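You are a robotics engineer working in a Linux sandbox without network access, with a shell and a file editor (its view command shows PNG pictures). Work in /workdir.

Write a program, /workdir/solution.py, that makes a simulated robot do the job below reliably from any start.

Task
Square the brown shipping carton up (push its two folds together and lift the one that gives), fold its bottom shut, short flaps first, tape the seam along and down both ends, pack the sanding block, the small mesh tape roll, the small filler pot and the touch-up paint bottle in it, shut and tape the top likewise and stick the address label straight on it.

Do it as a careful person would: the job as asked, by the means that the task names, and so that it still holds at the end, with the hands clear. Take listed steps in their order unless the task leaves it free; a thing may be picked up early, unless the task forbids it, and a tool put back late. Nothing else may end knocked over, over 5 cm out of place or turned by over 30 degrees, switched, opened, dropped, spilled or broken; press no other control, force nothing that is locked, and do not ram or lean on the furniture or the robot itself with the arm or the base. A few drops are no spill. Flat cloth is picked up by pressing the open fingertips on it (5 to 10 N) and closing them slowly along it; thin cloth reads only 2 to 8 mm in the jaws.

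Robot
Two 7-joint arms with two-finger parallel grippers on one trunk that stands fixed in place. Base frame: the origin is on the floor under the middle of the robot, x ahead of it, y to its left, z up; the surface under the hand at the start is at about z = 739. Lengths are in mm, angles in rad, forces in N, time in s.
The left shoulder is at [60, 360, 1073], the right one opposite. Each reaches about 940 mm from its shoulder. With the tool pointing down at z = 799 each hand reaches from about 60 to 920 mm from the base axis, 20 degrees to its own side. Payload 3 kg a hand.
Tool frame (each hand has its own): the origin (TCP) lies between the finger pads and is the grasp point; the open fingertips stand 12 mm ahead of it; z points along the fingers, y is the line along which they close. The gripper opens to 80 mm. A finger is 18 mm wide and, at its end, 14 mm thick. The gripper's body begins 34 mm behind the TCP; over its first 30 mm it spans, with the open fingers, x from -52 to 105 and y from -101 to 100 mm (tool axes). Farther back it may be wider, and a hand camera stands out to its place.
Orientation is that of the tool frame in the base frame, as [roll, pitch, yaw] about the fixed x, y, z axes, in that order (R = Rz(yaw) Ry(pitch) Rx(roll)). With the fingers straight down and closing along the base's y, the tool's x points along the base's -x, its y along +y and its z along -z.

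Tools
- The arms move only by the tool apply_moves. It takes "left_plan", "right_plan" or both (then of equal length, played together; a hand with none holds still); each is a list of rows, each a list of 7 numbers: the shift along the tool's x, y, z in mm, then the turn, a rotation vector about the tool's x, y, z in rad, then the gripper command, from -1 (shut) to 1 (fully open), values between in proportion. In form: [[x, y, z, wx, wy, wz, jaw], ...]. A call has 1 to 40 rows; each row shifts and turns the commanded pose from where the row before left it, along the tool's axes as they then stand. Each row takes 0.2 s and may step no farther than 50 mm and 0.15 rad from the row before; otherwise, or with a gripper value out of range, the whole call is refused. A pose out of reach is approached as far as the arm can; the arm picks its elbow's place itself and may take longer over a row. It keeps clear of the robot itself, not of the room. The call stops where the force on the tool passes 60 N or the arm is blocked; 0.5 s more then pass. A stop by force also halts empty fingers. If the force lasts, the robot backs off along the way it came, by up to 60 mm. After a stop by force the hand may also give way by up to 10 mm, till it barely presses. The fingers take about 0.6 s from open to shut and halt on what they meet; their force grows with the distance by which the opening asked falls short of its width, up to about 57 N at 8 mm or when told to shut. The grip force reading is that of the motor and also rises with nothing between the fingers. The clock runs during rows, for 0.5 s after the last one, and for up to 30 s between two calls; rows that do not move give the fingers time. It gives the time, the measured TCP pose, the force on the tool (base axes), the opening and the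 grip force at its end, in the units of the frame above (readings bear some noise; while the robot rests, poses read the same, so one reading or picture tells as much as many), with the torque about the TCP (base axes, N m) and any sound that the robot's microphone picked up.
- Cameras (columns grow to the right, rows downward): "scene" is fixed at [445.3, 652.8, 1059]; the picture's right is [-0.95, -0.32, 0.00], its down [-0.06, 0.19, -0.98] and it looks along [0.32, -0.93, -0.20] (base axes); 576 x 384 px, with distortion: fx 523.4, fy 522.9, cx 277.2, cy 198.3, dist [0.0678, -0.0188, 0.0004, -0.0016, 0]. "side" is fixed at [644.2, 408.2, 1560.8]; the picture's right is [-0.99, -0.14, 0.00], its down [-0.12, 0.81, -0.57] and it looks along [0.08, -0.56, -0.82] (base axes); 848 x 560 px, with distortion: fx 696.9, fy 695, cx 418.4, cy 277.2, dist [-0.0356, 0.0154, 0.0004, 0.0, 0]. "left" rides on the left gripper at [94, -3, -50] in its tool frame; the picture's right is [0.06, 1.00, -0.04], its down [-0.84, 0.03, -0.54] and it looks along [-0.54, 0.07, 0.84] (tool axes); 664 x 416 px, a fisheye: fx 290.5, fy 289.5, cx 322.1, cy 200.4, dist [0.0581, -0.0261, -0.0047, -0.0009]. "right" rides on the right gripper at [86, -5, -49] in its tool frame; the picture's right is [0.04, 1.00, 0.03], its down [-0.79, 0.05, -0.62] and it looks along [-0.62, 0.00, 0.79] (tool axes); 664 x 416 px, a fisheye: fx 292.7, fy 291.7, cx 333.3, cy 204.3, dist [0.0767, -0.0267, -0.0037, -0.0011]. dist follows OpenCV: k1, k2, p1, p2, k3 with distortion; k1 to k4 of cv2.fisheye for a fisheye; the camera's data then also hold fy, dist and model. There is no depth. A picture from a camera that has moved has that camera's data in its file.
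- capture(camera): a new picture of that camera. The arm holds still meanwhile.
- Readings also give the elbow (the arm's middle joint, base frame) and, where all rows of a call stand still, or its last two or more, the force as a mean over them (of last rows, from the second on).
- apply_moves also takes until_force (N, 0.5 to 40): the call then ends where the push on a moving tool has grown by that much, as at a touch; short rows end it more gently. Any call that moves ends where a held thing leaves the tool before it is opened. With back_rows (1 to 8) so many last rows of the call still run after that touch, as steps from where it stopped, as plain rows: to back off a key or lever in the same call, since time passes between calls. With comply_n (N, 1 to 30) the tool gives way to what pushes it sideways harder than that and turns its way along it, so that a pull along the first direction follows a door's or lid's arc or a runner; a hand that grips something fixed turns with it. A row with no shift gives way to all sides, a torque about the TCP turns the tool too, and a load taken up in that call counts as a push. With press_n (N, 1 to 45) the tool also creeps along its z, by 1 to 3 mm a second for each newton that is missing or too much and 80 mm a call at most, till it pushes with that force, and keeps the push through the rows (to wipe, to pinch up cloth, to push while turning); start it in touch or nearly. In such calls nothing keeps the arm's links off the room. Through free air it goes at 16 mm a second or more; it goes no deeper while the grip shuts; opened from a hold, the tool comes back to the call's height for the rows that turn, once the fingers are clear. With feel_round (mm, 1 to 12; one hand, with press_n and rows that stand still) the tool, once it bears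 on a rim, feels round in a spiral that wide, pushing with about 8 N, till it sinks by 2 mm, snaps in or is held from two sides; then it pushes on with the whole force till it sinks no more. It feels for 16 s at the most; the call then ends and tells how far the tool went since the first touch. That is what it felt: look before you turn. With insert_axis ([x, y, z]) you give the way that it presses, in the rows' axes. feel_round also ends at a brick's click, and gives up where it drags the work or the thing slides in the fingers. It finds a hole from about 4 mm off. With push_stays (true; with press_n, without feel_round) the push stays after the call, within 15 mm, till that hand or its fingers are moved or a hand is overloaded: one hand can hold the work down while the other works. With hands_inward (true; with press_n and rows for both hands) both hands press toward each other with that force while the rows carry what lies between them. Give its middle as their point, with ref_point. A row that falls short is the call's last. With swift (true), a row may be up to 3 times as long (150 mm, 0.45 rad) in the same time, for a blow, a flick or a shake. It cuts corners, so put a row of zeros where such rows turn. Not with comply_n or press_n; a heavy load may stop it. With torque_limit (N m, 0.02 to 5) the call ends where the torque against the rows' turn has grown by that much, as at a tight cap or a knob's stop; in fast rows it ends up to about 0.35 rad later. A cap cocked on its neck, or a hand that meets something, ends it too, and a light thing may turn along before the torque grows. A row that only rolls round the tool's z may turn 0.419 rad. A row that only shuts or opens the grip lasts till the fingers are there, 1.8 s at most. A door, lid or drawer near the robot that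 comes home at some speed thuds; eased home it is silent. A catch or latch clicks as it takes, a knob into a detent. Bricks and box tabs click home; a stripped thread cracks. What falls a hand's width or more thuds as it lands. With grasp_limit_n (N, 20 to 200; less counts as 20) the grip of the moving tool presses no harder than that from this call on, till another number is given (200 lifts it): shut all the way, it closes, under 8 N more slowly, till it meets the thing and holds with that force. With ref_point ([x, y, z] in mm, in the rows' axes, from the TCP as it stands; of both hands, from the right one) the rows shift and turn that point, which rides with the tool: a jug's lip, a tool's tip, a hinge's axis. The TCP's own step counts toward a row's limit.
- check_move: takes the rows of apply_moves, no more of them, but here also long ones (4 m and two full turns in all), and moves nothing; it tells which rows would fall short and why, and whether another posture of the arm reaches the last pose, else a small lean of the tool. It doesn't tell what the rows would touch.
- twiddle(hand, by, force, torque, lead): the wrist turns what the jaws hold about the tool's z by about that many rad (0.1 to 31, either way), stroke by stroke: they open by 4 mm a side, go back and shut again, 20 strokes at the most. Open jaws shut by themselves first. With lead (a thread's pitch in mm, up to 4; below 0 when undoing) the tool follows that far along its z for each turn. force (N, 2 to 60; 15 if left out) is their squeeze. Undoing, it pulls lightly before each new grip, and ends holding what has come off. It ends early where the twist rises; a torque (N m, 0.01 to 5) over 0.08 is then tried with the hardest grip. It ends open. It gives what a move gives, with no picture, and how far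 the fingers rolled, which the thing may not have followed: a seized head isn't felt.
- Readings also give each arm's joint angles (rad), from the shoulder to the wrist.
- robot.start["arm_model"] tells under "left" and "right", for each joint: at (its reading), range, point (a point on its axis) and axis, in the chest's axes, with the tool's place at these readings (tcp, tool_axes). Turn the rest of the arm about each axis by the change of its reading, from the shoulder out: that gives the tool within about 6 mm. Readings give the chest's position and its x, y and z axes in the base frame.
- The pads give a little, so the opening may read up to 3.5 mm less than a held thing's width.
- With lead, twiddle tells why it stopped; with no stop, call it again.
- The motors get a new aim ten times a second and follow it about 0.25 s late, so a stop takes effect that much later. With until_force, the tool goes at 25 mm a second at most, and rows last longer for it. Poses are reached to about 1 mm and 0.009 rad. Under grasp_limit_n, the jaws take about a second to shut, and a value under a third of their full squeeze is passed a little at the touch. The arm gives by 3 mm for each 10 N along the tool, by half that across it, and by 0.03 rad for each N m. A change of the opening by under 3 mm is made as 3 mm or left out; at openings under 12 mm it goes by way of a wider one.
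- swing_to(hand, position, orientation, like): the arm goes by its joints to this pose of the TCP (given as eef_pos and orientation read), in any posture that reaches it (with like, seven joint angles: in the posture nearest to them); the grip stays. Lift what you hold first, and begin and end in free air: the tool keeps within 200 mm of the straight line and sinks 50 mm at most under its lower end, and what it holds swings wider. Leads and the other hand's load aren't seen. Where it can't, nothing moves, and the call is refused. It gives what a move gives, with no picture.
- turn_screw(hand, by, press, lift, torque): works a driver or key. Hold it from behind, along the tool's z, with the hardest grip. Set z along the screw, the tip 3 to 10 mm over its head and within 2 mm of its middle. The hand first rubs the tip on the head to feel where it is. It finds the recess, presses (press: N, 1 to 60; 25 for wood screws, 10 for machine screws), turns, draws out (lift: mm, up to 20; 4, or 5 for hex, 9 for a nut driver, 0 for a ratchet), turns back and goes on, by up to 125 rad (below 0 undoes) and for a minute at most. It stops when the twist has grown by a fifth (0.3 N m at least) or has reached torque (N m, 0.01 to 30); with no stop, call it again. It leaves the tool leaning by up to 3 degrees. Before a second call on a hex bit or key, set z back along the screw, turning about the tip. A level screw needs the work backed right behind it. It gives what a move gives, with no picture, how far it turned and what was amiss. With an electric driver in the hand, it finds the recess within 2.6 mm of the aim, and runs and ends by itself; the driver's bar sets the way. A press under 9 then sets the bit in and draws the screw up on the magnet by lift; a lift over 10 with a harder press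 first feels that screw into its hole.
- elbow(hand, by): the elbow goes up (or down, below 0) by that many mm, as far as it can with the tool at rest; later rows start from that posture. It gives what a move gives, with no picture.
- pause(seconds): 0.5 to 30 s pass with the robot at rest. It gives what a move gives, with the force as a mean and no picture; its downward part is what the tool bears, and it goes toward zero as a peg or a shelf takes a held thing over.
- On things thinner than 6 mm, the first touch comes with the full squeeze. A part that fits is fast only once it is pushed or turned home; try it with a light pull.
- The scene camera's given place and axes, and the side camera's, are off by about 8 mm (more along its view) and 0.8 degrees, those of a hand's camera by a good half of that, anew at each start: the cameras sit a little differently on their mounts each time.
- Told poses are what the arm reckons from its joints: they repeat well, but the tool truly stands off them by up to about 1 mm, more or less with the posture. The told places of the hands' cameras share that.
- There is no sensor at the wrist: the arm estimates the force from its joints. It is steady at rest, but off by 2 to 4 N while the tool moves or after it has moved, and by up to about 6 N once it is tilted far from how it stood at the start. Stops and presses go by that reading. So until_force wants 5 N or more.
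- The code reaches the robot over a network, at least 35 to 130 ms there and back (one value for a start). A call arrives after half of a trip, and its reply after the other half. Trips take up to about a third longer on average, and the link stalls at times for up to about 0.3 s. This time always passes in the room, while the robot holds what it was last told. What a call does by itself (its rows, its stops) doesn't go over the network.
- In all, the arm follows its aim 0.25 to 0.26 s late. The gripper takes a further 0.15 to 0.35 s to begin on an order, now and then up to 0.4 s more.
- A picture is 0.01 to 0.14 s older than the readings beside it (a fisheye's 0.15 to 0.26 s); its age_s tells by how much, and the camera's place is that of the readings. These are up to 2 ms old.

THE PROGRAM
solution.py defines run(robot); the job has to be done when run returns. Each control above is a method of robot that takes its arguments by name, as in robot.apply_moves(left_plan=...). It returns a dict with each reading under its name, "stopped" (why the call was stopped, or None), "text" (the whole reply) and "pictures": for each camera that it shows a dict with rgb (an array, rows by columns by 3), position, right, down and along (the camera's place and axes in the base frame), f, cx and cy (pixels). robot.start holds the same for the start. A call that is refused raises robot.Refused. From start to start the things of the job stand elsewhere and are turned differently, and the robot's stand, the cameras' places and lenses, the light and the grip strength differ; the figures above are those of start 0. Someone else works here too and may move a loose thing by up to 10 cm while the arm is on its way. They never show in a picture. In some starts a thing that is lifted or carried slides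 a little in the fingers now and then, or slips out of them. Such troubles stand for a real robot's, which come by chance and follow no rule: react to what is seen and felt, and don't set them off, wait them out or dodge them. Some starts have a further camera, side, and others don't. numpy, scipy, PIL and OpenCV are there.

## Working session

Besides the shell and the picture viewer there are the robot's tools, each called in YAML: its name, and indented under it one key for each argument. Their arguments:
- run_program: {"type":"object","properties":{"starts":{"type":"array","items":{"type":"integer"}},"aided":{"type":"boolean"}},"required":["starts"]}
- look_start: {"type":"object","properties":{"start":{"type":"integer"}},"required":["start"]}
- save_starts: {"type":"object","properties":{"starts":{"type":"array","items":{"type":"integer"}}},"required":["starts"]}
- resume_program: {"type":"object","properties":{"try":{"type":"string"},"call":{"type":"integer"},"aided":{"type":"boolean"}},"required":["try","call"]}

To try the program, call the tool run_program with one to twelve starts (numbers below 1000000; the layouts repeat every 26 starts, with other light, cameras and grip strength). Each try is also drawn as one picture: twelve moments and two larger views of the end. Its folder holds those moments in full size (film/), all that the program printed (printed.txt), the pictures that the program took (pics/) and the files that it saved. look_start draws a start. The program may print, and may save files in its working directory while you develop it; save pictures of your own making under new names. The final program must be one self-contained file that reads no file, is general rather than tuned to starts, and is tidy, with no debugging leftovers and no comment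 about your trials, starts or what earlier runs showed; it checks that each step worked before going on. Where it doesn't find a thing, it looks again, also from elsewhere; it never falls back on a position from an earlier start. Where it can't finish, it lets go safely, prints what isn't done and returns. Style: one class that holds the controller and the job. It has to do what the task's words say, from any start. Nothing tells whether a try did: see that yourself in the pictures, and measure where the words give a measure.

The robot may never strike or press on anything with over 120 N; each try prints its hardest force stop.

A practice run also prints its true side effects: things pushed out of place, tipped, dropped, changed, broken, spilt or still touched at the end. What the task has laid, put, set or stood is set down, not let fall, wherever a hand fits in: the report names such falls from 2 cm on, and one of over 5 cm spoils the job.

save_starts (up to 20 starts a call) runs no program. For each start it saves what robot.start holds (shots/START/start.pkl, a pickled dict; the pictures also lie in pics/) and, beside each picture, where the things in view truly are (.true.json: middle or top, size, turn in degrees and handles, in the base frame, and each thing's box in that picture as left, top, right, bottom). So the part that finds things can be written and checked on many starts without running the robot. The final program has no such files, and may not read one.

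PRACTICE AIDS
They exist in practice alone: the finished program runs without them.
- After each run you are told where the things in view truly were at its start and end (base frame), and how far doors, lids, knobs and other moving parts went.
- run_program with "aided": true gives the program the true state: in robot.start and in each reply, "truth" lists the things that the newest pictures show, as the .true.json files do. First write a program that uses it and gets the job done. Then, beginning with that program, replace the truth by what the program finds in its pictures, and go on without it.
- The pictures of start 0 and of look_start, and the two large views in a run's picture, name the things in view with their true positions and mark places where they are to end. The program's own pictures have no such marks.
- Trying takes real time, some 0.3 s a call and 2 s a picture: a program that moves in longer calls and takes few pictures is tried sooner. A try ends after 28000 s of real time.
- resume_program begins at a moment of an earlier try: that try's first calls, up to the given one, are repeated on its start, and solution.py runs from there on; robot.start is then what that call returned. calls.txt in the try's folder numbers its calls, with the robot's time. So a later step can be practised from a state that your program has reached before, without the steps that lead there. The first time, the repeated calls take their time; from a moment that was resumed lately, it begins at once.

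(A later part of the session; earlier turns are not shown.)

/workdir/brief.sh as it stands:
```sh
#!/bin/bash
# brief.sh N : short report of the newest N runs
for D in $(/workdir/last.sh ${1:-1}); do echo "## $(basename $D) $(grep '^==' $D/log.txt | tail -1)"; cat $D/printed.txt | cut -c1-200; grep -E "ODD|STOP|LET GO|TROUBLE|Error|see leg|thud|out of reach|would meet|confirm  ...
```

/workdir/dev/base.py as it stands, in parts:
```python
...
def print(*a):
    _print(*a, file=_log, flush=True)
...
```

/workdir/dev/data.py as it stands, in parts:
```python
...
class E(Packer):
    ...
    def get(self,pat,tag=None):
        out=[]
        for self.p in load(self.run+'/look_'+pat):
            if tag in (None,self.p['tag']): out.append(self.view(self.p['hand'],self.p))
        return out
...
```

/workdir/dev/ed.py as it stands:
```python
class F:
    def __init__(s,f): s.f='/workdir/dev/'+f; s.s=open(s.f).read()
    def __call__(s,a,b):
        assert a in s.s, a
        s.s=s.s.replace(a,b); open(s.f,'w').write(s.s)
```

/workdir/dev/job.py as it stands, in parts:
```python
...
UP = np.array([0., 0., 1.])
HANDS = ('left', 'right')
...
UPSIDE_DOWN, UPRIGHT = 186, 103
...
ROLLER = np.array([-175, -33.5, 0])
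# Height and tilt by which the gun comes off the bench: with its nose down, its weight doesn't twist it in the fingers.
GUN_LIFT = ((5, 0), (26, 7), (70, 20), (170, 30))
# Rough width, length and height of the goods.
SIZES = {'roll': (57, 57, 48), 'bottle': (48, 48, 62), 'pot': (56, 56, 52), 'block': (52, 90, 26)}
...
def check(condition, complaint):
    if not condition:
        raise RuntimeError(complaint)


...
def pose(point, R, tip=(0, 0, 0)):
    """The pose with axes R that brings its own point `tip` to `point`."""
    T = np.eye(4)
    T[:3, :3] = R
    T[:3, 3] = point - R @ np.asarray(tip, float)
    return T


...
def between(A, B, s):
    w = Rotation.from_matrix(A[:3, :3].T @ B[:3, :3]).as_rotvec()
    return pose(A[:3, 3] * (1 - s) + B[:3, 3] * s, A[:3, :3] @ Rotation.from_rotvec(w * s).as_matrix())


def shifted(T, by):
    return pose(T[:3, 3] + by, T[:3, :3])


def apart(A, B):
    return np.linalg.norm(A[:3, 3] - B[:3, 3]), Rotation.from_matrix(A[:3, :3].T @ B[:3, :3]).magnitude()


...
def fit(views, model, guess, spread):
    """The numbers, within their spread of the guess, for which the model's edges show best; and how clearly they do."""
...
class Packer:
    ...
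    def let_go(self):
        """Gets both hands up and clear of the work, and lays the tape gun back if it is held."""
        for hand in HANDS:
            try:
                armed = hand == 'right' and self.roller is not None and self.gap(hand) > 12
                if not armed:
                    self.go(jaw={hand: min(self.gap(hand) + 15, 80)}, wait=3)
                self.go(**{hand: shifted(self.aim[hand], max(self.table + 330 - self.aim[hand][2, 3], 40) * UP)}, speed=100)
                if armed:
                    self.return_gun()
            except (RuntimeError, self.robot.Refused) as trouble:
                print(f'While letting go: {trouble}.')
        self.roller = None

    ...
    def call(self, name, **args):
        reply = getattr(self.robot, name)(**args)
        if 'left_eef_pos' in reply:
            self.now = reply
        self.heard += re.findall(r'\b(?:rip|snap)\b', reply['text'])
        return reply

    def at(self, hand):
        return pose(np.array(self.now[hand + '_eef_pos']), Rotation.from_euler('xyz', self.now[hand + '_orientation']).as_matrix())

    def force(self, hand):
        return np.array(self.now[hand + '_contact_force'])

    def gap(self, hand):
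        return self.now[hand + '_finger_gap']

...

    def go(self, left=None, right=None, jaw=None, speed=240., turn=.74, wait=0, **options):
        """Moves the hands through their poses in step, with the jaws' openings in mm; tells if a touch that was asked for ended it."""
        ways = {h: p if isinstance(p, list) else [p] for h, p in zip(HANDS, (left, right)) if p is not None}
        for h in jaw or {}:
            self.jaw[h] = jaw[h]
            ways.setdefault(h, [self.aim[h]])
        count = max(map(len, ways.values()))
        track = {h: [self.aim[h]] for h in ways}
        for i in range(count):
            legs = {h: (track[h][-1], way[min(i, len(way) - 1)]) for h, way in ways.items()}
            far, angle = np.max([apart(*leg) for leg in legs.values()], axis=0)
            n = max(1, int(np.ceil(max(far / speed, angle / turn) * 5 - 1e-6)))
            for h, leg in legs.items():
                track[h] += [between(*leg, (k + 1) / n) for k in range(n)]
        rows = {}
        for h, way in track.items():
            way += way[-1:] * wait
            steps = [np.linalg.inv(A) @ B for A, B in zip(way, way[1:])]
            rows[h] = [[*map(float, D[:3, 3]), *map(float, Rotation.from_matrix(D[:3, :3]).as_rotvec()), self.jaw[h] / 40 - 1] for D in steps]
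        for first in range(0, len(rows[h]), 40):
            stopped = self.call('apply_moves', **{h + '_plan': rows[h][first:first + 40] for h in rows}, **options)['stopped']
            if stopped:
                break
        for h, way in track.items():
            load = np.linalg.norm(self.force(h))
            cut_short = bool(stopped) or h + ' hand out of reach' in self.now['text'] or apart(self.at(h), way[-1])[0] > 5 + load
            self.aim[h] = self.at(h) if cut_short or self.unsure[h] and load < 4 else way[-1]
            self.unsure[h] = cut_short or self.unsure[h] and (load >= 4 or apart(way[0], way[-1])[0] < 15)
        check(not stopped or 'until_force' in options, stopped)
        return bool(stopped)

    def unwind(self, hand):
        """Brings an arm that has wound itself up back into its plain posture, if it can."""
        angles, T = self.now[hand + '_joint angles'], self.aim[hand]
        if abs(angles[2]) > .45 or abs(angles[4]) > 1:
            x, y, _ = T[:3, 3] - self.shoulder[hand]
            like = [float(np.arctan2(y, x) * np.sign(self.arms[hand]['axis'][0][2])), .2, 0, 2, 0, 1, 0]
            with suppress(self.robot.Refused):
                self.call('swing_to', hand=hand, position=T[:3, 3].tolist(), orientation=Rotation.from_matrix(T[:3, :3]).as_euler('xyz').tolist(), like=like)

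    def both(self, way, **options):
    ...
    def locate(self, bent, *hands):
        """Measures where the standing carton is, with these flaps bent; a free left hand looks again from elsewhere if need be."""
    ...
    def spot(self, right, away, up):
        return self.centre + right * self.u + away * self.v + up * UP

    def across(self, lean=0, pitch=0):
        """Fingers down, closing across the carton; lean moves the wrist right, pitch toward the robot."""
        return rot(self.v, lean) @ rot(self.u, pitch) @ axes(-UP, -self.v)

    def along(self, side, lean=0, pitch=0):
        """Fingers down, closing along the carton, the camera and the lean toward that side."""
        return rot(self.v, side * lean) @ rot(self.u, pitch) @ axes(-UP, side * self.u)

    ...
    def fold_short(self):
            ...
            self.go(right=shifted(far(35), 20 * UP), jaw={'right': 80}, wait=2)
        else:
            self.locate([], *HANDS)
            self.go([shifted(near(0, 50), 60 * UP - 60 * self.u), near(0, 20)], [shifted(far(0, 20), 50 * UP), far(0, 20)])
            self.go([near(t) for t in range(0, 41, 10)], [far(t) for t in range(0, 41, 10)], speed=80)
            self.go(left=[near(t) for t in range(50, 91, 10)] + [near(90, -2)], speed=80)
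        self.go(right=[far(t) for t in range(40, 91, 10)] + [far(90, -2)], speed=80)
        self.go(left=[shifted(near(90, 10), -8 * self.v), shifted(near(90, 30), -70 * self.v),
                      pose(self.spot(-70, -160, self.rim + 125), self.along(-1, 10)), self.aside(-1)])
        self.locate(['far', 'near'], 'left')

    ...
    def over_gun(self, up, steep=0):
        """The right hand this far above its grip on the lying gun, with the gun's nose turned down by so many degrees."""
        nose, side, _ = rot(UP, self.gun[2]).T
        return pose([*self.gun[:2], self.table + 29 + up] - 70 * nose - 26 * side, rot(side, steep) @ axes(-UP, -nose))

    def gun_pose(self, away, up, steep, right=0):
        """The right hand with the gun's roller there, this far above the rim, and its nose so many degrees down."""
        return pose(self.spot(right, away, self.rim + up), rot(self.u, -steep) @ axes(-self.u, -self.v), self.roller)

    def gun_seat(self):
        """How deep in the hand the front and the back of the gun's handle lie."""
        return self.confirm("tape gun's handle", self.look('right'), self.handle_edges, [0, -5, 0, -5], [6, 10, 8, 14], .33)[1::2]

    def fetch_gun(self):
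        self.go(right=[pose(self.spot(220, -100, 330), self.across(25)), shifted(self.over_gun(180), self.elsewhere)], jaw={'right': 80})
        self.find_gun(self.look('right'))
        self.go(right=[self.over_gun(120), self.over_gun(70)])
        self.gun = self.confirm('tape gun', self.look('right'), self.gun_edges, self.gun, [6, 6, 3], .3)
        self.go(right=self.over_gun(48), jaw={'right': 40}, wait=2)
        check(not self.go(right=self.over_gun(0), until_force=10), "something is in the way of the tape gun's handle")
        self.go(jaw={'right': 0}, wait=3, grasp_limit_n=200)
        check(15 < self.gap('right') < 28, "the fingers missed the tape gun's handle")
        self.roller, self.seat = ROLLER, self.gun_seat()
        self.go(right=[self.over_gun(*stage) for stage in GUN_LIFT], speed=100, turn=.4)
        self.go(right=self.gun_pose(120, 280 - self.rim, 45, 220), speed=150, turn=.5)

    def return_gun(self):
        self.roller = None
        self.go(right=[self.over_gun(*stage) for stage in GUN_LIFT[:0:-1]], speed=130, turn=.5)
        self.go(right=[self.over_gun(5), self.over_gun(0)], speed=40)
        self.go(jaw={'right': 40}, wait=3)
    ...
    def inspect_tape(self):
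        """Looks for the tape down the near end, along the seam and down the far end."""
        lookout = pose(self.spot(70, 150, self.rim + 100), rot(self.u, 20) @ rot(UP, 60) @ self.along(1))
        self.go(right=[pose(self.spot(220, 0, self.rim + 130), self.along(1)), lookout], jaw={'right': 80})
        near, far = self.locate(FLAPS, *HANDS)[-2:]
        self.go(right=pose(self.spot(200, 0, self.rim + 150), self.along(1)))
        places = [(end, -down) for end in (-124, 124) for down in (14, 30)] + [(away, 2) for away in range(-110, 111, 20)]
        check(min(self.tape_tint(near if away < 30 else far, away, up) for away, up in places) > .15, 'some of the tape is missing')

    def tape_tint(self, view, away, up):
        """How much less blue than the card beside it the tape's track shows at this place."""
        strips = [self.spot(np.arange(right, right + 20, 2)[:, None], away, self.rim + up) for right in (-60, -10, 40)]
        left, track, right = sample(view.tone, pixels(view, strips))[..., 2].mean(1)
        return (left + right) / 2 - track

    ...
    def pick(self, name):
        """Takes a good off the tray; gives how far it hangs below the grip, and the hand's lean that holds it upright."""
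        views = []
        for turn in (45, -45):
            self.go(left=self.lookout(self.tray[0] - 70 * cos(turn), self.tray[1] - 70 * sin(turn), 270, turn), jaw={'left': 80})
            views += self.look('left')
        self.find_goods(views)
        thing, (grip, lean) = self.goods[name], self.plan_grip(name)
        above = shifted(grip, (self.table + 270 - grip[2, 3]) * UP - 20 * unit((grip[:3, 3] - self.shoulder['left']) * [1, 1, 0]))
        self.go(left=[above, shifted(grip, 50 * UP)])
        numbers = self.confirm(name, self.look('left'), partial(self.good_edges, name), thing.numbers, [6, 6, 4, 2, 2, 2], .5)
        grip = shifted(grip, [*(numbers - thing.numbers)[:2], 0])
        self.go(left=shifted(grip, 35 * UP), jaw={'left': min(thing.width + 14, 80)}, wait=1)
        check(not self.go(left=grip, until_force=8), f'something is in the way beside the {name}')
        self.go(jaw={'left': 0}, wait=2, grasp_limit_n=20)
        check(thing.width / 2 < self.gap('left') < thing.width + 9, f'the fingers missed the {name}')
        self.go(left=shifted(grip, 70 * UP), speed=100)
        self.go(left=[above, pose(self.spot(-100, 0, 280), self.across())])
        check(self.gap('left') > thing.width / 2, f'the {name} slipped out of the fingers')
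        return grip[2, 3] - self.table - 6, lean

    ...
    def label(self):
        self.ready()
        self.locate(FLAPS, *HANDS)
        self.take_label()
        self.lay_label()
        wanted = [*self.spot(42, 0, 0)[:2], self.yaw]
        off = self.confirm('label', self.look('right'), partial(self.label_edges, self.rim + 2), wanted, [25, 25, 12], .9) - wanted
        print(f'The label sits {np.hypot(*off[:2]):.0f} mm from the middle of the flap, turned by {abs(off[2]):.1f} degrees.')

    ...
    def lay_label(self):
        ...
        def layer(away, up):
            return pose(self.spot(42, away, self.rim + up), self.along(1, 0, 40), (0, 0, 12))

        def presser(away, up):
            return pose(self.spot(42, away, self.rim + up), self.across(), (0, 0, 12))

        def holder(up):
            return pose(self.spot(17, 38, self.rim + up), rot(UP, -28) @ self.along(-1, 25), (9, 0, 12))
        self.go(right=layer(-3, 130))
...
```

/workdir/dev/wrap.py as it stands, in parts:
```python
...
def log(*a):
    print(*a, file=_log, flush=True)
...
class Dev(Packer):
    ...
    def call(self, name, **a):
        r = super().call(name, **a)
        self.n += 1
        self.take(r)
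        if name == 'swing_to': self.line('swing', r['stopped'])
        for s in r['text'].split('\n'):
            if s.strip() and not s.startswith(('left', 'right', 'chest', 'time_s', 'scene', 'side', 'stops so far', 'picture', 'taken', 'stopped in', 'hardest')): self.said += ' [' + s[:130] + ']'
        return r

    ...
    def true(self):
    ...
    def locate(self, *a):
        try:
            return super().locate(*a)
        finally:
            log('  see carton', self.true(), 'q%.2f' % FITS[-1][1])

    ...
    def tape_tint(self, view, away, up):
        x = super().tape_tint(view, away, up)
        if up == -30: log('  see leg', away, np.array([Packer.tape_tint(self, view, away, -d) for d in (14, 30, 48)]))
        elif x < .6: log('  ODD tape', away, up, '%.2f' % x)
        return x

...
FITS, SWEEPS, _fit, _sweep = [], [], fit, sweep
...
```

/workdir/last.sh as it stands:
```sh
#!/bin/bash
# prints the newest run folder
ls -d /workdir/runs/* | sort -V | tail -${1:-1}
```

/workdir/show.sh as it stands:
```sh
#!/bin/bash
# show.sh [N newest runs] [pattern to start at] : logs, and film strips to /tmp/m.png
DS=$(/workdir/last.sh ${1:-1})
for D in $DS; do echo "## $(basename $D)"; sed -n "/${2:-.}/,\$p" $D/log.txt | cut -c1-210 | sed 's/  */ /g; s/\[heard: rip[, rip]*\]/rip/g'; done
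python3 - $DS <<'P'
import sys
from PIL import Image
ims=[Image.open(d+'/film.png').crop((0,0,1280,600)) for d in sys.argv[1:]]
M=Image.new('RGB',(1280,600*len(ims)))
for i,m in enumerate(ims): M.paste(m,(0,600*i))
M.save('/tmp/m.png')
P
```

```bash
cd /workdir/dev && python3 - <<'E'
from ed import F
s=open('job.py').read()
a=s.index('    def go(self'); b=s.index('    def unwind(')
s=s[:a]+'''    def go(self, left=None, right=None, jaw=None, speed=240., turn=.74, wait=0, **options):
        """Moves the hands through their poses in step, with the jaws' openings in mm; tells if a touch that was asked for ended it."""
        ways = {h: p if isinstance(p, list) else [p] for h, p in zip(HANDS, (left, right)) if p is not None}
        for h in jaw or {}:
            self.jaw[h] = jaw[h]
            ways.setdefault(h, [self.aim[h]])
        track = [{h: self.aim[h] for h in ways}]
        for i in range(max(map(len, ways.values()))):
            legs = {h: (track[-1][h], way[min(i, len(way) - 1)]) for h, way in ways.items()}
            far, angle = np.max([apart(*leg) for leg in legs.values()], axis=0)
            n = max(1, int(np.ceil(max(far / speed, angle / turn) * 5 - 1e-6)))
            track += [{h: between(*leg, (k + 1) / n) for h, leg in legs.items()} for k in range(n)]
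        goal, track = track[-1], track[1:] + track[-1:] * wait
        while track:
            track = self.follow(track, options)
            if self.now['stopped']:
                check('until_force' in options, self.now['stopped'])
                return True
        for _ in range(5):
            if any(apart(self.aim[h], T)[0] > 8 or apart(self.aim[h], T)[1] > .06 for h, T in goal.items()):
                self.follow([goal], options)
        check(all(apart(self.aim[h], T)[0] < 40 for h, T in goal.items()), 'a pose is out of reach')
        return False

    def follow(self, track, options):
        """Goes along the track as far as one call can, up to the first row that falls short; gives the rest of the track."""
        ways, plans = {h: [self.aim[h]] for h in track[0]}, {h + '_plan': [] for h in track[0]}
        for poses, (h, way) in itertools.product(track[:40], ways.items()):
            far, angle = apart(way[-1], poses[h])
            way.append(between(way[-1], poses[h], 1 / max(1, far / 49, angle / .149)))
            step = np.linalg.inv(way[-2]) @ way[-1]
            plans[h + '_plan'].append(np.r_[step[:3, 3], Rotation.from_matrix(step[:3, :3]).as_rotvec(), self.jaw[h] / 40 - 1].tolist())
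        count = min([len(way) - 1, *map(int, re.findall(r'fall short: row (\\d+)', self.robot.check_move(**plans)['text']))])
        reply = self.call('apply_moves', **{name: rows[:count] for name, rows in plans.items()}, **options)
        for h, way in ways.items():
            load = np.linalg.norm(self.force(h))
            cut_short = bool(reply['stopped']) or h + ' hand out of reach' in reply['text'] or apart(self.at(h), way[count])[0] > 5 + load
            self.aim[h] = self.at(h) if cut_short or self.unsure[h] and load < 4 else way[count]
            self.unsure[h] = cut_short or self.unsure[h] and (load >= 4 or apart(way[0], way[count])[0] < 15)
        return track[count:]

'''+s[b:]
open('job.py','w').write(s)
rep=F('job.py')
rep('''        self.go(right=[self.over_gun(*stage) for stage in GUN_LIFT], speed=100, turn=.4)
        self.go(right=self.gun_pose(120, 280 - self.rim, 45, 220), speed=150, turn=.5)

    def return_gun(self):
        self.roller = None
        self.go(right=[self.over_gun(*stage) for stage in GUN_LIFT[:0:-1]], speed=130, turn=.5)
''','''        self.go(right=self.gun_way() + [self.gun_pose(120, 280 - self.rim, 45, 220)], speed=120, turn=.45)

    def return_gun(self):
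        self.go(right=self.gun_way()[:0:-1], speed=130, turn=.5)
        self.roller = None
''')
rep('''    def gun_seat(self):''','''    def gun_way(self):
        """How the gun comes off the bench: with its nose down, its weight doesn't twist it in the fingers."""
        lift = [self.over_gun(up, steep) for up, steep in ((5, 0), (26, 7), (70, 20), (170, 30))]
        return lift + [pose(self.spot(310, -20, 270), self.across(0, -30))]

    def gun_seat(self):''')
rep('''# Height and tilt by which the gun comes off the bench: with its nose down, its weight doesn't twist it in the fingers.
GUN_LIFT = ((5, 0), (26, 7), (70, 20), (170, 30))
''','')
rep('''self.rim + 125), self.along(-1, 10))''','''self.rim + 125), self.along(-1, 25, 15))''')
rep('''        places = [(end, -down) for end in (-124, 124) for down in (14, 30)] + [(away, 2) for away in range(-110, 111, 20)]
        check(min(self.tape_tint(near if away < 30 else far, away, up) for away, up in places) > .15, 'some of the tape is missing')
''','''        tints = [self.tape_tint(view, end, -down) for view, end in ((near, -124), (far, 124)) for down in (14, 30)]
        tints += [max(self.tape_tint(view, away, 2) for view in (near, far)) for away in range(-110, 111, 20)]
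        check(min(tints) > .15, 'some of the tape is missing')
''')
rep('''        for hand in HANDS:
            try:
                armed = hand == 'right' and self.roller is not None and self.gap(hand) > 12
                if not armed:
                    self.go(jaw={hand: min(self.gap(hand) + 15, 80)}, wait=3)
                self.go(**{hand: shifted(self.aim[hand], max(self.table + 330 - self.aim[hand][2, 3], 40) * UP)}, speed=100)
                if armed:
                    self.return_gun()
''','''        for hand in HANDS[::-1]:
            try:
                T = self.aim[hand]
                if hand == 'right' and self.roller is not None and self.gap(hand) > 12:
                    T = shifted(T, max(self.table + self.rim + 40 - T[2] @ [*self.roller, 1], 0) * UP)
                    self.go(right=[T, shifted(T, 120 * self.u)], speed=100)
                    self.return_gun()
                else:
                    self.go(jaw={hand: min(self.gap(hand) + 15, 80)}, wait=3)
                    self.go(**{hand: shifted(T, max(self.table + 300 - T[2, 3], 0) * UP)}, speed=100)
''')
E
grep -c check_move ../runs/066_start37/calls.txt; tail -3 ../runs/066_start37/calls.txt
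```

```text
24
152 241.1 s check_move
153 241.2 s check_move
154 241.3 s check_move
```

```bash
cd /workdir/dev && python3 - <<'E'
from ed import F
rep=F('job.py')
rep('''        while track:
            track = self.follow(track, options)
            if self.now['stopped']:
                check('until_force' in options, self.now['stopped'])
                return True
        for _ in range(5):
            if any(apart(self.aim[h], T)[0] > 8 or apart(self.aim[h], T)[1] > .06 for h, T in goal.items()):
                self.follow([goal], options)
        check(all(apart(self.aim[h], T)[0] < 40 for h, T in goal.items()), 'a pose is out of reach')
''','''        for _ in range(5):
            while track:
                track = self.follow(track, options)
                if self.now['stopped']:
                    check('until_force' in options, self.now['stopped'])
                    return True
            far, angle = np.max([apart(self.aim[h], T) for h, T in goal.items()], axis=0)
            if far > 8 or angle > .06:
                track = [goal]
        check(far < 40, 'a pose is out of reach')
''')
rep("self.robot.check_move(**plans)","self.call('check_move', **plans)")
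rep=F('wrap.py')
rep('''        self.n += 1
''','''        self.n += 1
        if name == 'check_move':
            if 'every row' not in r['text']: log('  ODD short', ' '.join('%s:%d' % (f.name, f.lineno) for f in traceback.extract_stack()[-6:-4]), r['text'][:130].replace('hand would fall short', '').replace('\\n', ' '))
            return r
''')
E
cd ..; ./mk.py - take_folds label
```

```text
(no output)
```

run_program:
  starts: [12,33,31]
  aided: true

```text
start 12: the program ran to its end; ended at 663 s after 555 calls; force stops 0; side effects: none; picture: runs/071_start12/film.png
truly, at the start (base frame, mm): brown shipping carton middle [686.0, 55.0, 745.0], turned -87.0 degrees; sanding block middle [857.0, 401.0, 762.0], turned 63.0 degrees; brown shipping carton inside top [642.0, 53.0, 832.0], turned -87.0 degrees; small mesh tape roll middle [887.0, 317.0, 772.0], turned 113.0 degrees; small filler pot middle [729.0, 311.0, 774.0], turned 29.0 degrees; touch-up paint bottle middle [705.0, 420.0, 779.0], turned -174.0 degrees; address label middle [929.0, -190.0, 818.0], turned -92.0 degrees; brown shipping carton back bottom flap middle [601.0, -119.0, 755.0], turned to 0.0 degrees (shut 90.0, open 0.0); brown shipping carton right bottom flap middle [607.0, -154.0, 748.0], turned to -0.0 degrees (shut 90.0, open 0.0); brown shipping carton back wall middle [695.0, -115.0, 755.0], turned to 178.0 degrees (shut 90.0, open 0.0); brown shipping carton right wall middle [697.0, -150.0, 748.0], turned to 2.0 degrees (shut 90.0, open 0.0); brown shipping carton front bottom flap middle [593.0, 50.0, 745.0], turned to 0.0 degrees (shut 90.0, open 0.0); brown shipping carton left bottom flap middle [595.0, 86.0, 752.0], turned to 0.0 degrees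 (shut 90.0, open 0.0); brown shipping carton left wall middle [685.0, 90.0, 752.0], turned to 2.0 degrees (shut 90.0, open 0.0); brown shipping carton back top flap middle [789.0, -110.0, 755.0], turned to 0.0 degrees (shut 90.0, open 0.0); brown shipping carton right top flap middle [787.0, -145.0, 748.0], turned to -0.0 degrees (shut 90.0, open 0.0)
truly, at the end (base frame, mm): brown shipping carton middle [648.0, 58.0, 796.0], turned -12.0 degrees; sanding block middle [639.0, 5.0, 808.0], turned 170.0 degrees; brown shipping carton inside top [630.0, -27.0, 751.0], turned -12.0 degrees; small mesh tape roll middle [568.0, -51.0, 773.0], turned 35.0 degrees; small filler pot middle [638.0, 4.0, 771.0], turned 169.0 degrees; touch-up paint bottle middle [652.0, -66.0, 779.0], turned 146.0 degrees; address label middle [617.0, -67.0, 848.0], turned -102.0 degrees; brown shipping carton back top flap middle [628.0, -71.0, 846.0], turned to 90.2 degrees (shut 90.0, open 0.0); brown shipping carton left top flap middle [557.0, -10.0, 842.0], turned to 90.0 degrees (shut 90.0, open 0.0); brown shipping carton front top flap middle [639.0, 16.0, 846.0], turned to 90.2 degrees (shut 90.0, open 0.0); brown shipping carton back wall middle [619.0, -113.0, 796.0], turned to 92.3 degrees (shut 90.0, open 0.0); brown shipping carton left wall middle [514.0, -3.0, 796.0], turned to 87.7 degrees (shut 90.0, open 0.0); brown shipping carton left bottom flap middle [557.0, -10.0, 749.0], turned to 89.7 degrees (shut 90.0, open 0.0); brown shipping carton back bottom flap middle [628.0, -71.0, 745.0], turned to 90.0 degrees (shut 90.0, open 0.0); brown shipping carton front bottom flap middle [639.0, 16.0, 745.0], turned to 90.0 degrees (shut 90.0, open 0.0); touch-up goods board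 middle [811.0, 374.0, 749.0], turned 93.0 degrees
truly, parts that move: brown shipping carton back bottom flap turns from 90 (shut) to 0 (open) degrees: 0 at the start, -0.2 to 90.3 on the way, 90 at the end; brown shipping carton right bottom flap turns from 90 (shut) to 0 (open) degrees: -0 at the start, -0 to 92.4 on the way, 89.7 at the end; brown shipping carton back wall turns from 90 (shut) to 0 (open) degrees: 178 at the start, 89.9 to 178 on the way, 92.3 at the end; brown shipping carton right wall turns from 90 (shut) to 0 (open) degrees: 2 at the start, 2 to 90.1 on the way, 87.7 at the end; brown shipping carton front bottom flap turns from 90 (shut) to 0 (open) degrees: 0 at the start, -3.9 to 90.3 on the way, 90 at the end; brown shipping carton left bottom flap turns from 90 (shut) to 0 (open) degrees: 0 at the start, 0 to 96.9 on the way, 89.7 at the end; brown shipping carton left wall turns from 90 (shut) to 0 (open) degrees: 2 at the start, 2 to 90.1 on the way, 87.7 at the end; brown shipping carton back top flap turns from 90 (shut) to 0 (open) degrees: 0 at the start, 0 to 90.3 on the way, 90.2 at the end
The label sits 7 mm from the middle of the flap, turned by 0.3 degrees.

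start 33: the program ran to its end; ended at 651 s after 546 calls; force stops 0; side effects: none; picture: runs/071_start33/film.png
truly, at the start (base frame, mm): brown shipping carton middle [716.0, -37.0, 740.0], turned -80.0 degrees; sanding block middle [647.0, 234.0, 759.0], turned 127.0 degrees; brown shipping carton inside top [672.0, -44.0, 827.0], turned -80.0 degrees; small mesh tape roll middle [752.0, 323.0, 768.0], turned -20.0 degrees; small filler pot middle [765.0, 240.0, 773.0], turned 167.0 degrees; touch-up paint bottle middle [612.0, 323.0, 774.0], turned 98.0 degrees; address label middle [955.0, -223.0, 814.0], turned -77.0 degrees; touch-up goods board middle [690.0, 279.0, 745.0], turned -84.0 degrees; brown shipping carton back bottom flap middle [652.0, -220.0, 750.0], turned to 0.0 degrees (shut 90.0, open 0.0); brown shipping carton right bottom flap middle [662.0, -254.0, 743.0], turned to -0.0 degrees (shut 90.0, open 0.0); brown shipping carton front bottom flap middle [623.0, -53.0, 740.0], turned to 0.0 degrees (shut 90.0, open 0.0); brown shipping carton left bottom flap middle [621.0, -17.0, 747.0], turned to 0.0 degrees (shut 90.0, open 0.0); brown shipping carton back wall middle [745.0, -204.0, 750.0], turned to 178.0 degrees (shut 90.0, open 0.0); brown shipping carton left wall middle [710.0, -2.0, 747.0], turned to 2.0 degrees (shut 90.0, open 0.0); brown shipping carton right wall middle [751.0, -239.0, 743.0], turned to 2.0 degrees (shut 90.0, open 0.0)
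truly, at the end (base frame, mm): brown shipping carton middle [661.0, -21.0, 791.0], turned -4.0 degrees; sanding block middle [661.0, -72.0, 812.0], turned -3.0 degrees; brown shipping carton inside top [655.0, -108.0, 747.0], turned -4.0 degrees; small mesh tape roll middle [601.0, -137.0, 768.0], turned -52.0 degrees; small filler pot middle [660.0, -76.0, 770.0], turned -46.0 degrees; touch-up paint bottle middle [676.0, -143.0, 774.0], turned 69.0 degrees; address label middle [649.0, -149.0, 844.0], turned -94.0 degrees; brown shipping carton back top flap middle [655.0, -152.0, 842.0], turned to 90.2 degrees (shut 90.0, open 0.0); brown shipping carton left top flap middle [578.0, -102.0, 838.0], turned to 90.0 degrees (shut 90.0, open 0.0); brown shipping carton front top flap middle [658.0, -64.0, 842.0], turned to 90.2 degrees (shut 90.0, open 0.0); brown shipping carton back wall middle [653.0, -195.0, 791.0], turned to 91.1 degrees (shut 90.0, open 0.0); brown shipping carton left wall middle [535.0, -100.0, 791.0], turned to 88.9 degrees (shut 90.0, open 0.0); brown shipping carton left bottom flap middle [578.0, -102.0, 744.0], turned to 89.7 degrees (shut 90.0, open 0.0); brown shipping carton back bottom flap middle [655.0, -152.0, 740.0], turned to 90.0 degrees (shut 90.0, open 0.0); brown shipping carton front bottom flap middle [658.0, -64.0, 740.0], turned to 90.0 degrees (shut 90.0, open 0.0); touch-up goods board middle [690.0, 279.0, 745.0], turned -84.0 degrees
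truly, parts that move: brown shipping carton back bottom flap turns from 90 (shut) to 0 (open) degrees: 0 at the start, -0.1 to 90.3 on the way, 90 at the end; brown shipping carton right bottom flap turns from 90 (shut) to 0 (open) degrees: -0 at the start, -0 to 92.6 on the way, 89.7 at the end; brown shipping carton front bottom flap turns from 90 (shut) to 0 (open) degrees: 0 at the start, -4.1 to 90.3 on the way, 90 at the end; brown shipping carton left bottom flap turns from 90 (shut) to 0 (open) degrees: 0 at the start, 0 to 95.1 on the way, 89.7 at the end; brown shipping carton back wall turns from 90 (shut) to 0 (open) degrees: 178 at the start, 89.3 to 178 on the way, 91.1 at the end; brown shipping carton left wall turns from 90 (shut) to 0 (open) degrees: 2 at the start, 2 to 90.7 on the way, 88.9 at the end; brown shipping carton right wall turns from 90 (shut) to 0 (open) degrees: 2 at the start, 2 to 90.7 on the way, 88.9 at the end; brown shipping carton left top flap turns from 90 (shut) to 0 (open) degrees: 0 at the start, 0 to 91.1 on the way, 90 at the end
The label sits 4 mm from the middle of the flap, turned by 0.1 degrees.

start 31: the program ran to its end; ended at 686 s after 580 calls; force stops 0; side effects: none; picture: runs/071_start31/film.png
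truly, at the start (base frame, mm): brown shipping carton middle [705.0, -73.0, 735.0], turned -106.0 degrees; sanding block middle [775.0, 178.0, 751.0], turned 25.0 degrees; brown shipping carton inside top [662.0, -61.0, 822.0], turned -106.0 degrees; small mesh tape roll middle [689.0, 154.0, 762.0], turned 74.0 degrees; small filler pot middle [708.0, 302.0, 765.0], turned 78.0 degrees; touch-up paint bottle middle [796.0, 314.0, 769.0], turned 76.0 degrees; address label middle [890.0, -291.0, 808.0], turned -89.0 degrees; brown shipping carton back bottom flap middle [567.0, -210.0, 745.0], turned to 0.0 degrees (shut 90.0, open 0.0); brown shipping carton back wall middle [657.0, -236.0, 745.0], turned to 178.0 degrees (shut 90.0, open 0.0); brown shipping carton right bottom flap middle [561.0, -245.0, 738.0], turned to -0.0 degrees (shut 90.0, open 0.0); brown shipping carton back top flap middle [747.0, -263.0, 745.0], turned to 0.0 degrees (shut 90.0, open 0.0); brown shipping carton front bottom flap middle [615.0, -47.0, 735.0], turned to 0.0 degrees (shut 90.0, open 0.0); brown shipping carton left bottom flap middle [629.0, -14.0, 742.0], turned to 0.0 degrees (shut 90.0, open 0.0); brown shipping carton left wall middle [715.0, -40.0, 742.0], turned to 2.0 degrees (shut 90.0, open 0.0); brown shipping carton front top flap middle [795.0, -100.0, 735.0], turned to 0.0 degrees (shut 90.0, open 0.0); brown shipping carton left top flap middle [801.0, -65.0, 742.0], turned to 0.0 degrees (shut 90.0, open 0.0)
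truly, at the end (base frame, mm): brown shipping carton middle [658.0, -41.0, 786.0], turned -11.0 degrees; sanding block middle [646.0, -90.0, 805.0], turned 170.0 degrees; brown shipping carton inside top [642.0, -126.0, 741.0], turned -11.0 degrees; small mesh tape roll middle [582.0, -149.0, 763.0], turned 36.0 degrees; small filler pot middle [649.0, -91.0, 763.0], turned -141.0 degrees; touch-up paint bottle middle [664.0, -161.0, 770.0], turned 39.0 degrees; address label middle [630.0, -165.0, 838.0], turned -100.0 degrees; brown shipping carton back top flap middle [639.0, -170.0, 836.0], turned to 90.3 degrees (shut 90.0, open 0.0); brown shipping carton left top flap middle [567.0, -111.0, 832.0], turned to 90.0 degrees (shut 90.0, open 0.0); brown shipping carton front top flap middle [650.0, -83.0, 836.0], turned to 90.2 degrees (shut 90.0, open 0.0); brown shipping carton back wall middle [631.0, -212.0, 786.0], turned to 91.9 degrees (shut 90.0, open 0.0); brown shipping carton left wall middle [525.0, -104.0, 786.0], turned to 88.1 degrees (shut 90.0, open 0.0); brown shipping carton left bottom flap middle [567.0, -111.0, 739.0], turned to 89.7 degrees (shut 90.0, open 0.0); brown shipping carton back bottom flap middle [639.0, -170.0, 735.0], turned to 90.0 degrees (shut 90.0, open 0.0); brown shipping carton front bottom flap middle [650.0, -83.0, 735.0], turned to 90.0 degrees (shut 90.0, open 0.0); brown shipping carton right wall middle [764.0, -149.0, 786.0], turned to 88.1 degrees (shut 90.0, open 0.0)
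truly, parts that move: brown shipping carton back bottom flap turns from 90 (shut) to 0 (open) degrees: 0 at the start, -0.1 to 90.3 on the way, 90 at the end; brown shipping carton back wall turns from 90 (shut) to 0 (open) degrees: 178 at the start, 89.5 to 178 on the way, 91.9 at the end; brown shipping carton right bottom flap turns from 90 (shut) to 0 (open) degrees: -0 at the start, -0 to 92.5 on the way, 89.7 at the end; brown shipping carton back top flap turns from 90 (shut) to 0 (open) degrees: 0 at the start, 0 to 90.3 on the way, 90.3 at the end; brown shipping carton front bottom flap turns from 90 (shut) to 0 (open) degrees: 0 at the start, -3.9 to 90.3 on the way, 90 at the end; brown shipping carton left bottom flap turns from 90 (shut) to 0 (open) degrees: 0 at the start, 0 to 94.8 on the way, 89.7 at the end; brown shipping carton left wall turns from 90 (shut) to 0 (open) degrees: 2 at the start, 2 to 90.6 on the way, 88.1 at the end; brown shipping carton front top flap turns from 90 (shut) to 0 (open) degrees: 0 at the start, -0.2 to 90.3 on the way, 90.2 at the end
Trying again: the roll is not where it was.
Trying again: stopped in row 4 (left hand): the held thing left the tool; the commanded pose is now the measured one.
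The label sits 7 mm from the middle of the flap, turned by 0.0 degrees.
```

```bash
cd /workdir; ./brief.sh 3
```

```text
## 071_start12 == label t=582
The label sits 7 mm from the middle of the flap, turned by 0.3 degrees.
 ODD tape -124 -14 0.32
 see leg -124 [0.3 0.4 0.4]
 see leg 124 [0.7 0.6 0.7]
 ODD tape -110 2 0.00
 ODD tape -90 2 0.00
 ODD tape -70 2 0.00
 ODD tape -50 2 0.00
 ODD tape -30 2 -0.36
 ODD tape -124 -14 0.36
 see leg -124 [0.4 0.3 0.4]
 see leg 124 [0.8 0.7 0.8]
 ODD tape -110 2 0.00
 ODD tape -90 2 0.00
 ODD tape -70 2 0.00
 ODD tape -50 2 0.00
 ODD tape -30 2 -0.35
 see confirm label [-1.8 -0.5 0.3] q1.39 
 see confirm label [0. 0.8 0.2] q1.59 
## 071_start31 == label t=620
Trying again: the roll is not where it was.
Trying again: stopped in row 4 (left hand): the held thing left the tool; the commanded pose is now the measured one.
The label sits 7 mm from the middle of the flap, turned by 0.0 degrees.
 ODD tape -124 -14 0.50
 see leg -124 [0.5 0.5 0.5]
 see leg 124 [0.9 1. 0.9]
 ODD tape -110 2 0.00
 ODD tape -90 2 0.00
 ODD tape -70 2 0.00
 ODD tape -50 2 0.00
 ODD tape -30 2 0.00
 ODD tape -10 2 0.00
 ODD tape 10 2 0.00
 ODD tape 30 2 -0.36
 ODD confirm roll [-7.3 27.7 -0. ] q0.10 
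LET GO the roll is not where it was
281 STOP pick:945 L -1,2,-1 R 1,0,-1 | c=1,0,53 y-1 th88 4 (left hand): the held thing left the tool; the commanded p 
LET GO stopped in row 4 (left hand): the held thing left the tool; the commanded pose is now the measured one
 ODD tape -124 -14 0.36
 see leg -124 [0.4 0.3 0.3]
 see leg 124 [1. 0.9 0.9]
 ODD tape -110 2 0.00
 ODD tape -90 2 0.00
 ODD tape -70 2 0.00
 ODD tape -50 2 0.00
 ODD tape -30 2 0.00
 ODD tape -10 2 0.00
 ODD tape 10 2 0.00
 ODD tape 30 2 -0.37
 see confirm label [-1.6 0.8 0.4] q1.31 
 see confirm label [ 0.8 0.1 -0.2] q1.51 
## 071_start33 == label t=588
The label sits 4 mm from the middle of the flap, turned by 0.1 degrees.
 ODD tape -124 -14 0.34
 see leg -124 [0.3 0.3 0.3]
 ODD tape 124 -14 0.60
 see leg 124 [0.6 0.6 0.5]
 ODD tape -110 2 -0.16
 ODD tape -90 2 -0.29
 ODD tape -124 -14 0.22
 see leg -124 [0.2 0.2 0.2]
 see leg 124 [0.7 0.7 0.8]
 ODD tape -110 2 0.00
 ODD tape -90 2 -0.24
 ODD tape -70 2 -0.28
 ODD confirm label [-4.6 -1.8 0.7] q1.60 
 see confirm label [0. 2.9 0.3] q1.49 
```

```bash
cd /workdir/dev && python3 - <<'E'
from ed import F
rep=F('job.py')
rep("check(min(tints) > .15,","check(min(tints) > .08,")
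rep("wanted = [*self.spot(42, 0, 0)[:2], self.yaw]","wanted = [*self.spot(44, 2, 0)[:2], self.yaw]")
rep("pose(self.spot(42, away, self.rim + up), self.along(1, 0, 40)","pose(self.spot(44, away + 8, self.rim + up), self.along(1, 0, 40)")
rep("pose(self.spot(42, away, self.rim + up), self.across()","pose(self.spot(44, away + 8, self.rim + up), self.across()")
rep("self.spot(17, 38, self.rim + up)","self.spot(19, 46, self.rim + up)")
rep('''        self.go(left=[above, pose(self.spot(-100, 0, 280), self.across())])
''','''        self.locate([], 'right')
        self.go(left=[above, pose(self.spot(-100, 0, 280), self.across())])
''')
rep=F('wrap.py')
rep('''        elif x < .6: log('  ODD tape', away, up, '%.2f' % x)
''','')
rep('''        if up == -30: log('  see leg', away, np.array([Packer.tape_tint(self, view, away, -d) for d in (14, 30, 48)]))''','''        if up == -30:
            t = [Packer.tape_tint(self, view, away, -d) for d in (14, 30, 48)]
            log('  ODD leg' if min(t) < .2 else '  leg', away, '%.2f %.2f %.2f' % tuple(t))''')
rep('''            log('  see carton', self.true(), 'q%.2f' % FITS[-1][1])''','''            t = self.true(); m = re.match(r'c=(-?\\d+),(-?\\d+)', t)
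            log('  ODD carton' if FITS[-1][1] < .45 or m and np.hypot(int(m[1]), int(m[2])) > 4.5 else '  see carton', sys._getframe(1).f_code.co_name, a[1:], t[:24], 'q%.2f' % FITS[-1][1])''')
E
cat > z4.py <<'E'
from data import *
for r in ('070_start27','071_start12','071_start31','071_start33'):
    e=E(r); e.rim=UPRIGHT
    V=e.get('*_pack_*','pack'); T=V[0].picture['T']; c=(np.array(T['C']['centre'])+T['C back wall']['centre'])/2
    st=V[0].picture['state']
    for W in (V[:1],V[1:2],V[:2]):
        m=partial(e.carton_edges,[])
        n,q=max((fit(W,m,[st['centre'][0]+a,st['centre'][1]+b,st['yaw'],2],[36,36,12,1.5]) for a in (0,-55,55) for b in (0,-55,55)),key=lambda f:f[1]); n,q=fit(W,m,n,[8,8,3,1])
        print(r,[v.hand for v in W],n[:2]-c[:2],'%.2f'%q)
E
python3 z4.py; cd ..; sed -i 's/see leg|//; s/|confirm label//' brief.sh; grep -h "see carton" runs/071_*/log.txt | grep -o "q[0-9.]*" | tr '\n' ' '
```

```text
070_start27 ['left'] [-0.2 -1.7] 0.40
070_start27 ['right'] [-1.8  0.4] 0.74
070_start27 ['left', 'right'] [-2.1 -0. ] 0.58
071_start12 ['left'] [ 8.3 -7.1] 0.52
071_start12 ['right'] [1.1 1.5] 0.72
071_start12 ['left', 'right'] [ 0.7 -0. ] 0.50
071_start31 ['left'] [10.3 -5.4] 0.53
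071_start31 ['right'] [1.2 1.7] 0.81
071_start31 ['left', 'right'] [0.6 1.2] 0.64
071_start33 ['left'] [ 1.6 -1.9] 0.58
071_start33 ['right'] [1.1 2.5] 0.75
071_start33 ['left', 'right'] [0.6 1.9] 0.60
q0.66 q0.65 q0.85 q0.96 q1.01 q0.75 q0.74 q0.50 q0.53 q0.72 q0.86 q1.11 q0.78 q0.79 q0.84 q0.73 q0.70 q0.93 q0.89 q0.88 q0.70 q0.82 q0.64 q0.61 q0.81 q0.83 q1.03 q0.76 q0.84 q0.68 q0.72 q0.83 q0.77 q0.88 q0.68 q0.84 q0.60 q0.59 q0.76 q0.66 q0.98 q0.69 q0.80 
```

```bash
cd /workdir; ./mk.py - take_folds label
```

```text
(no output)
```

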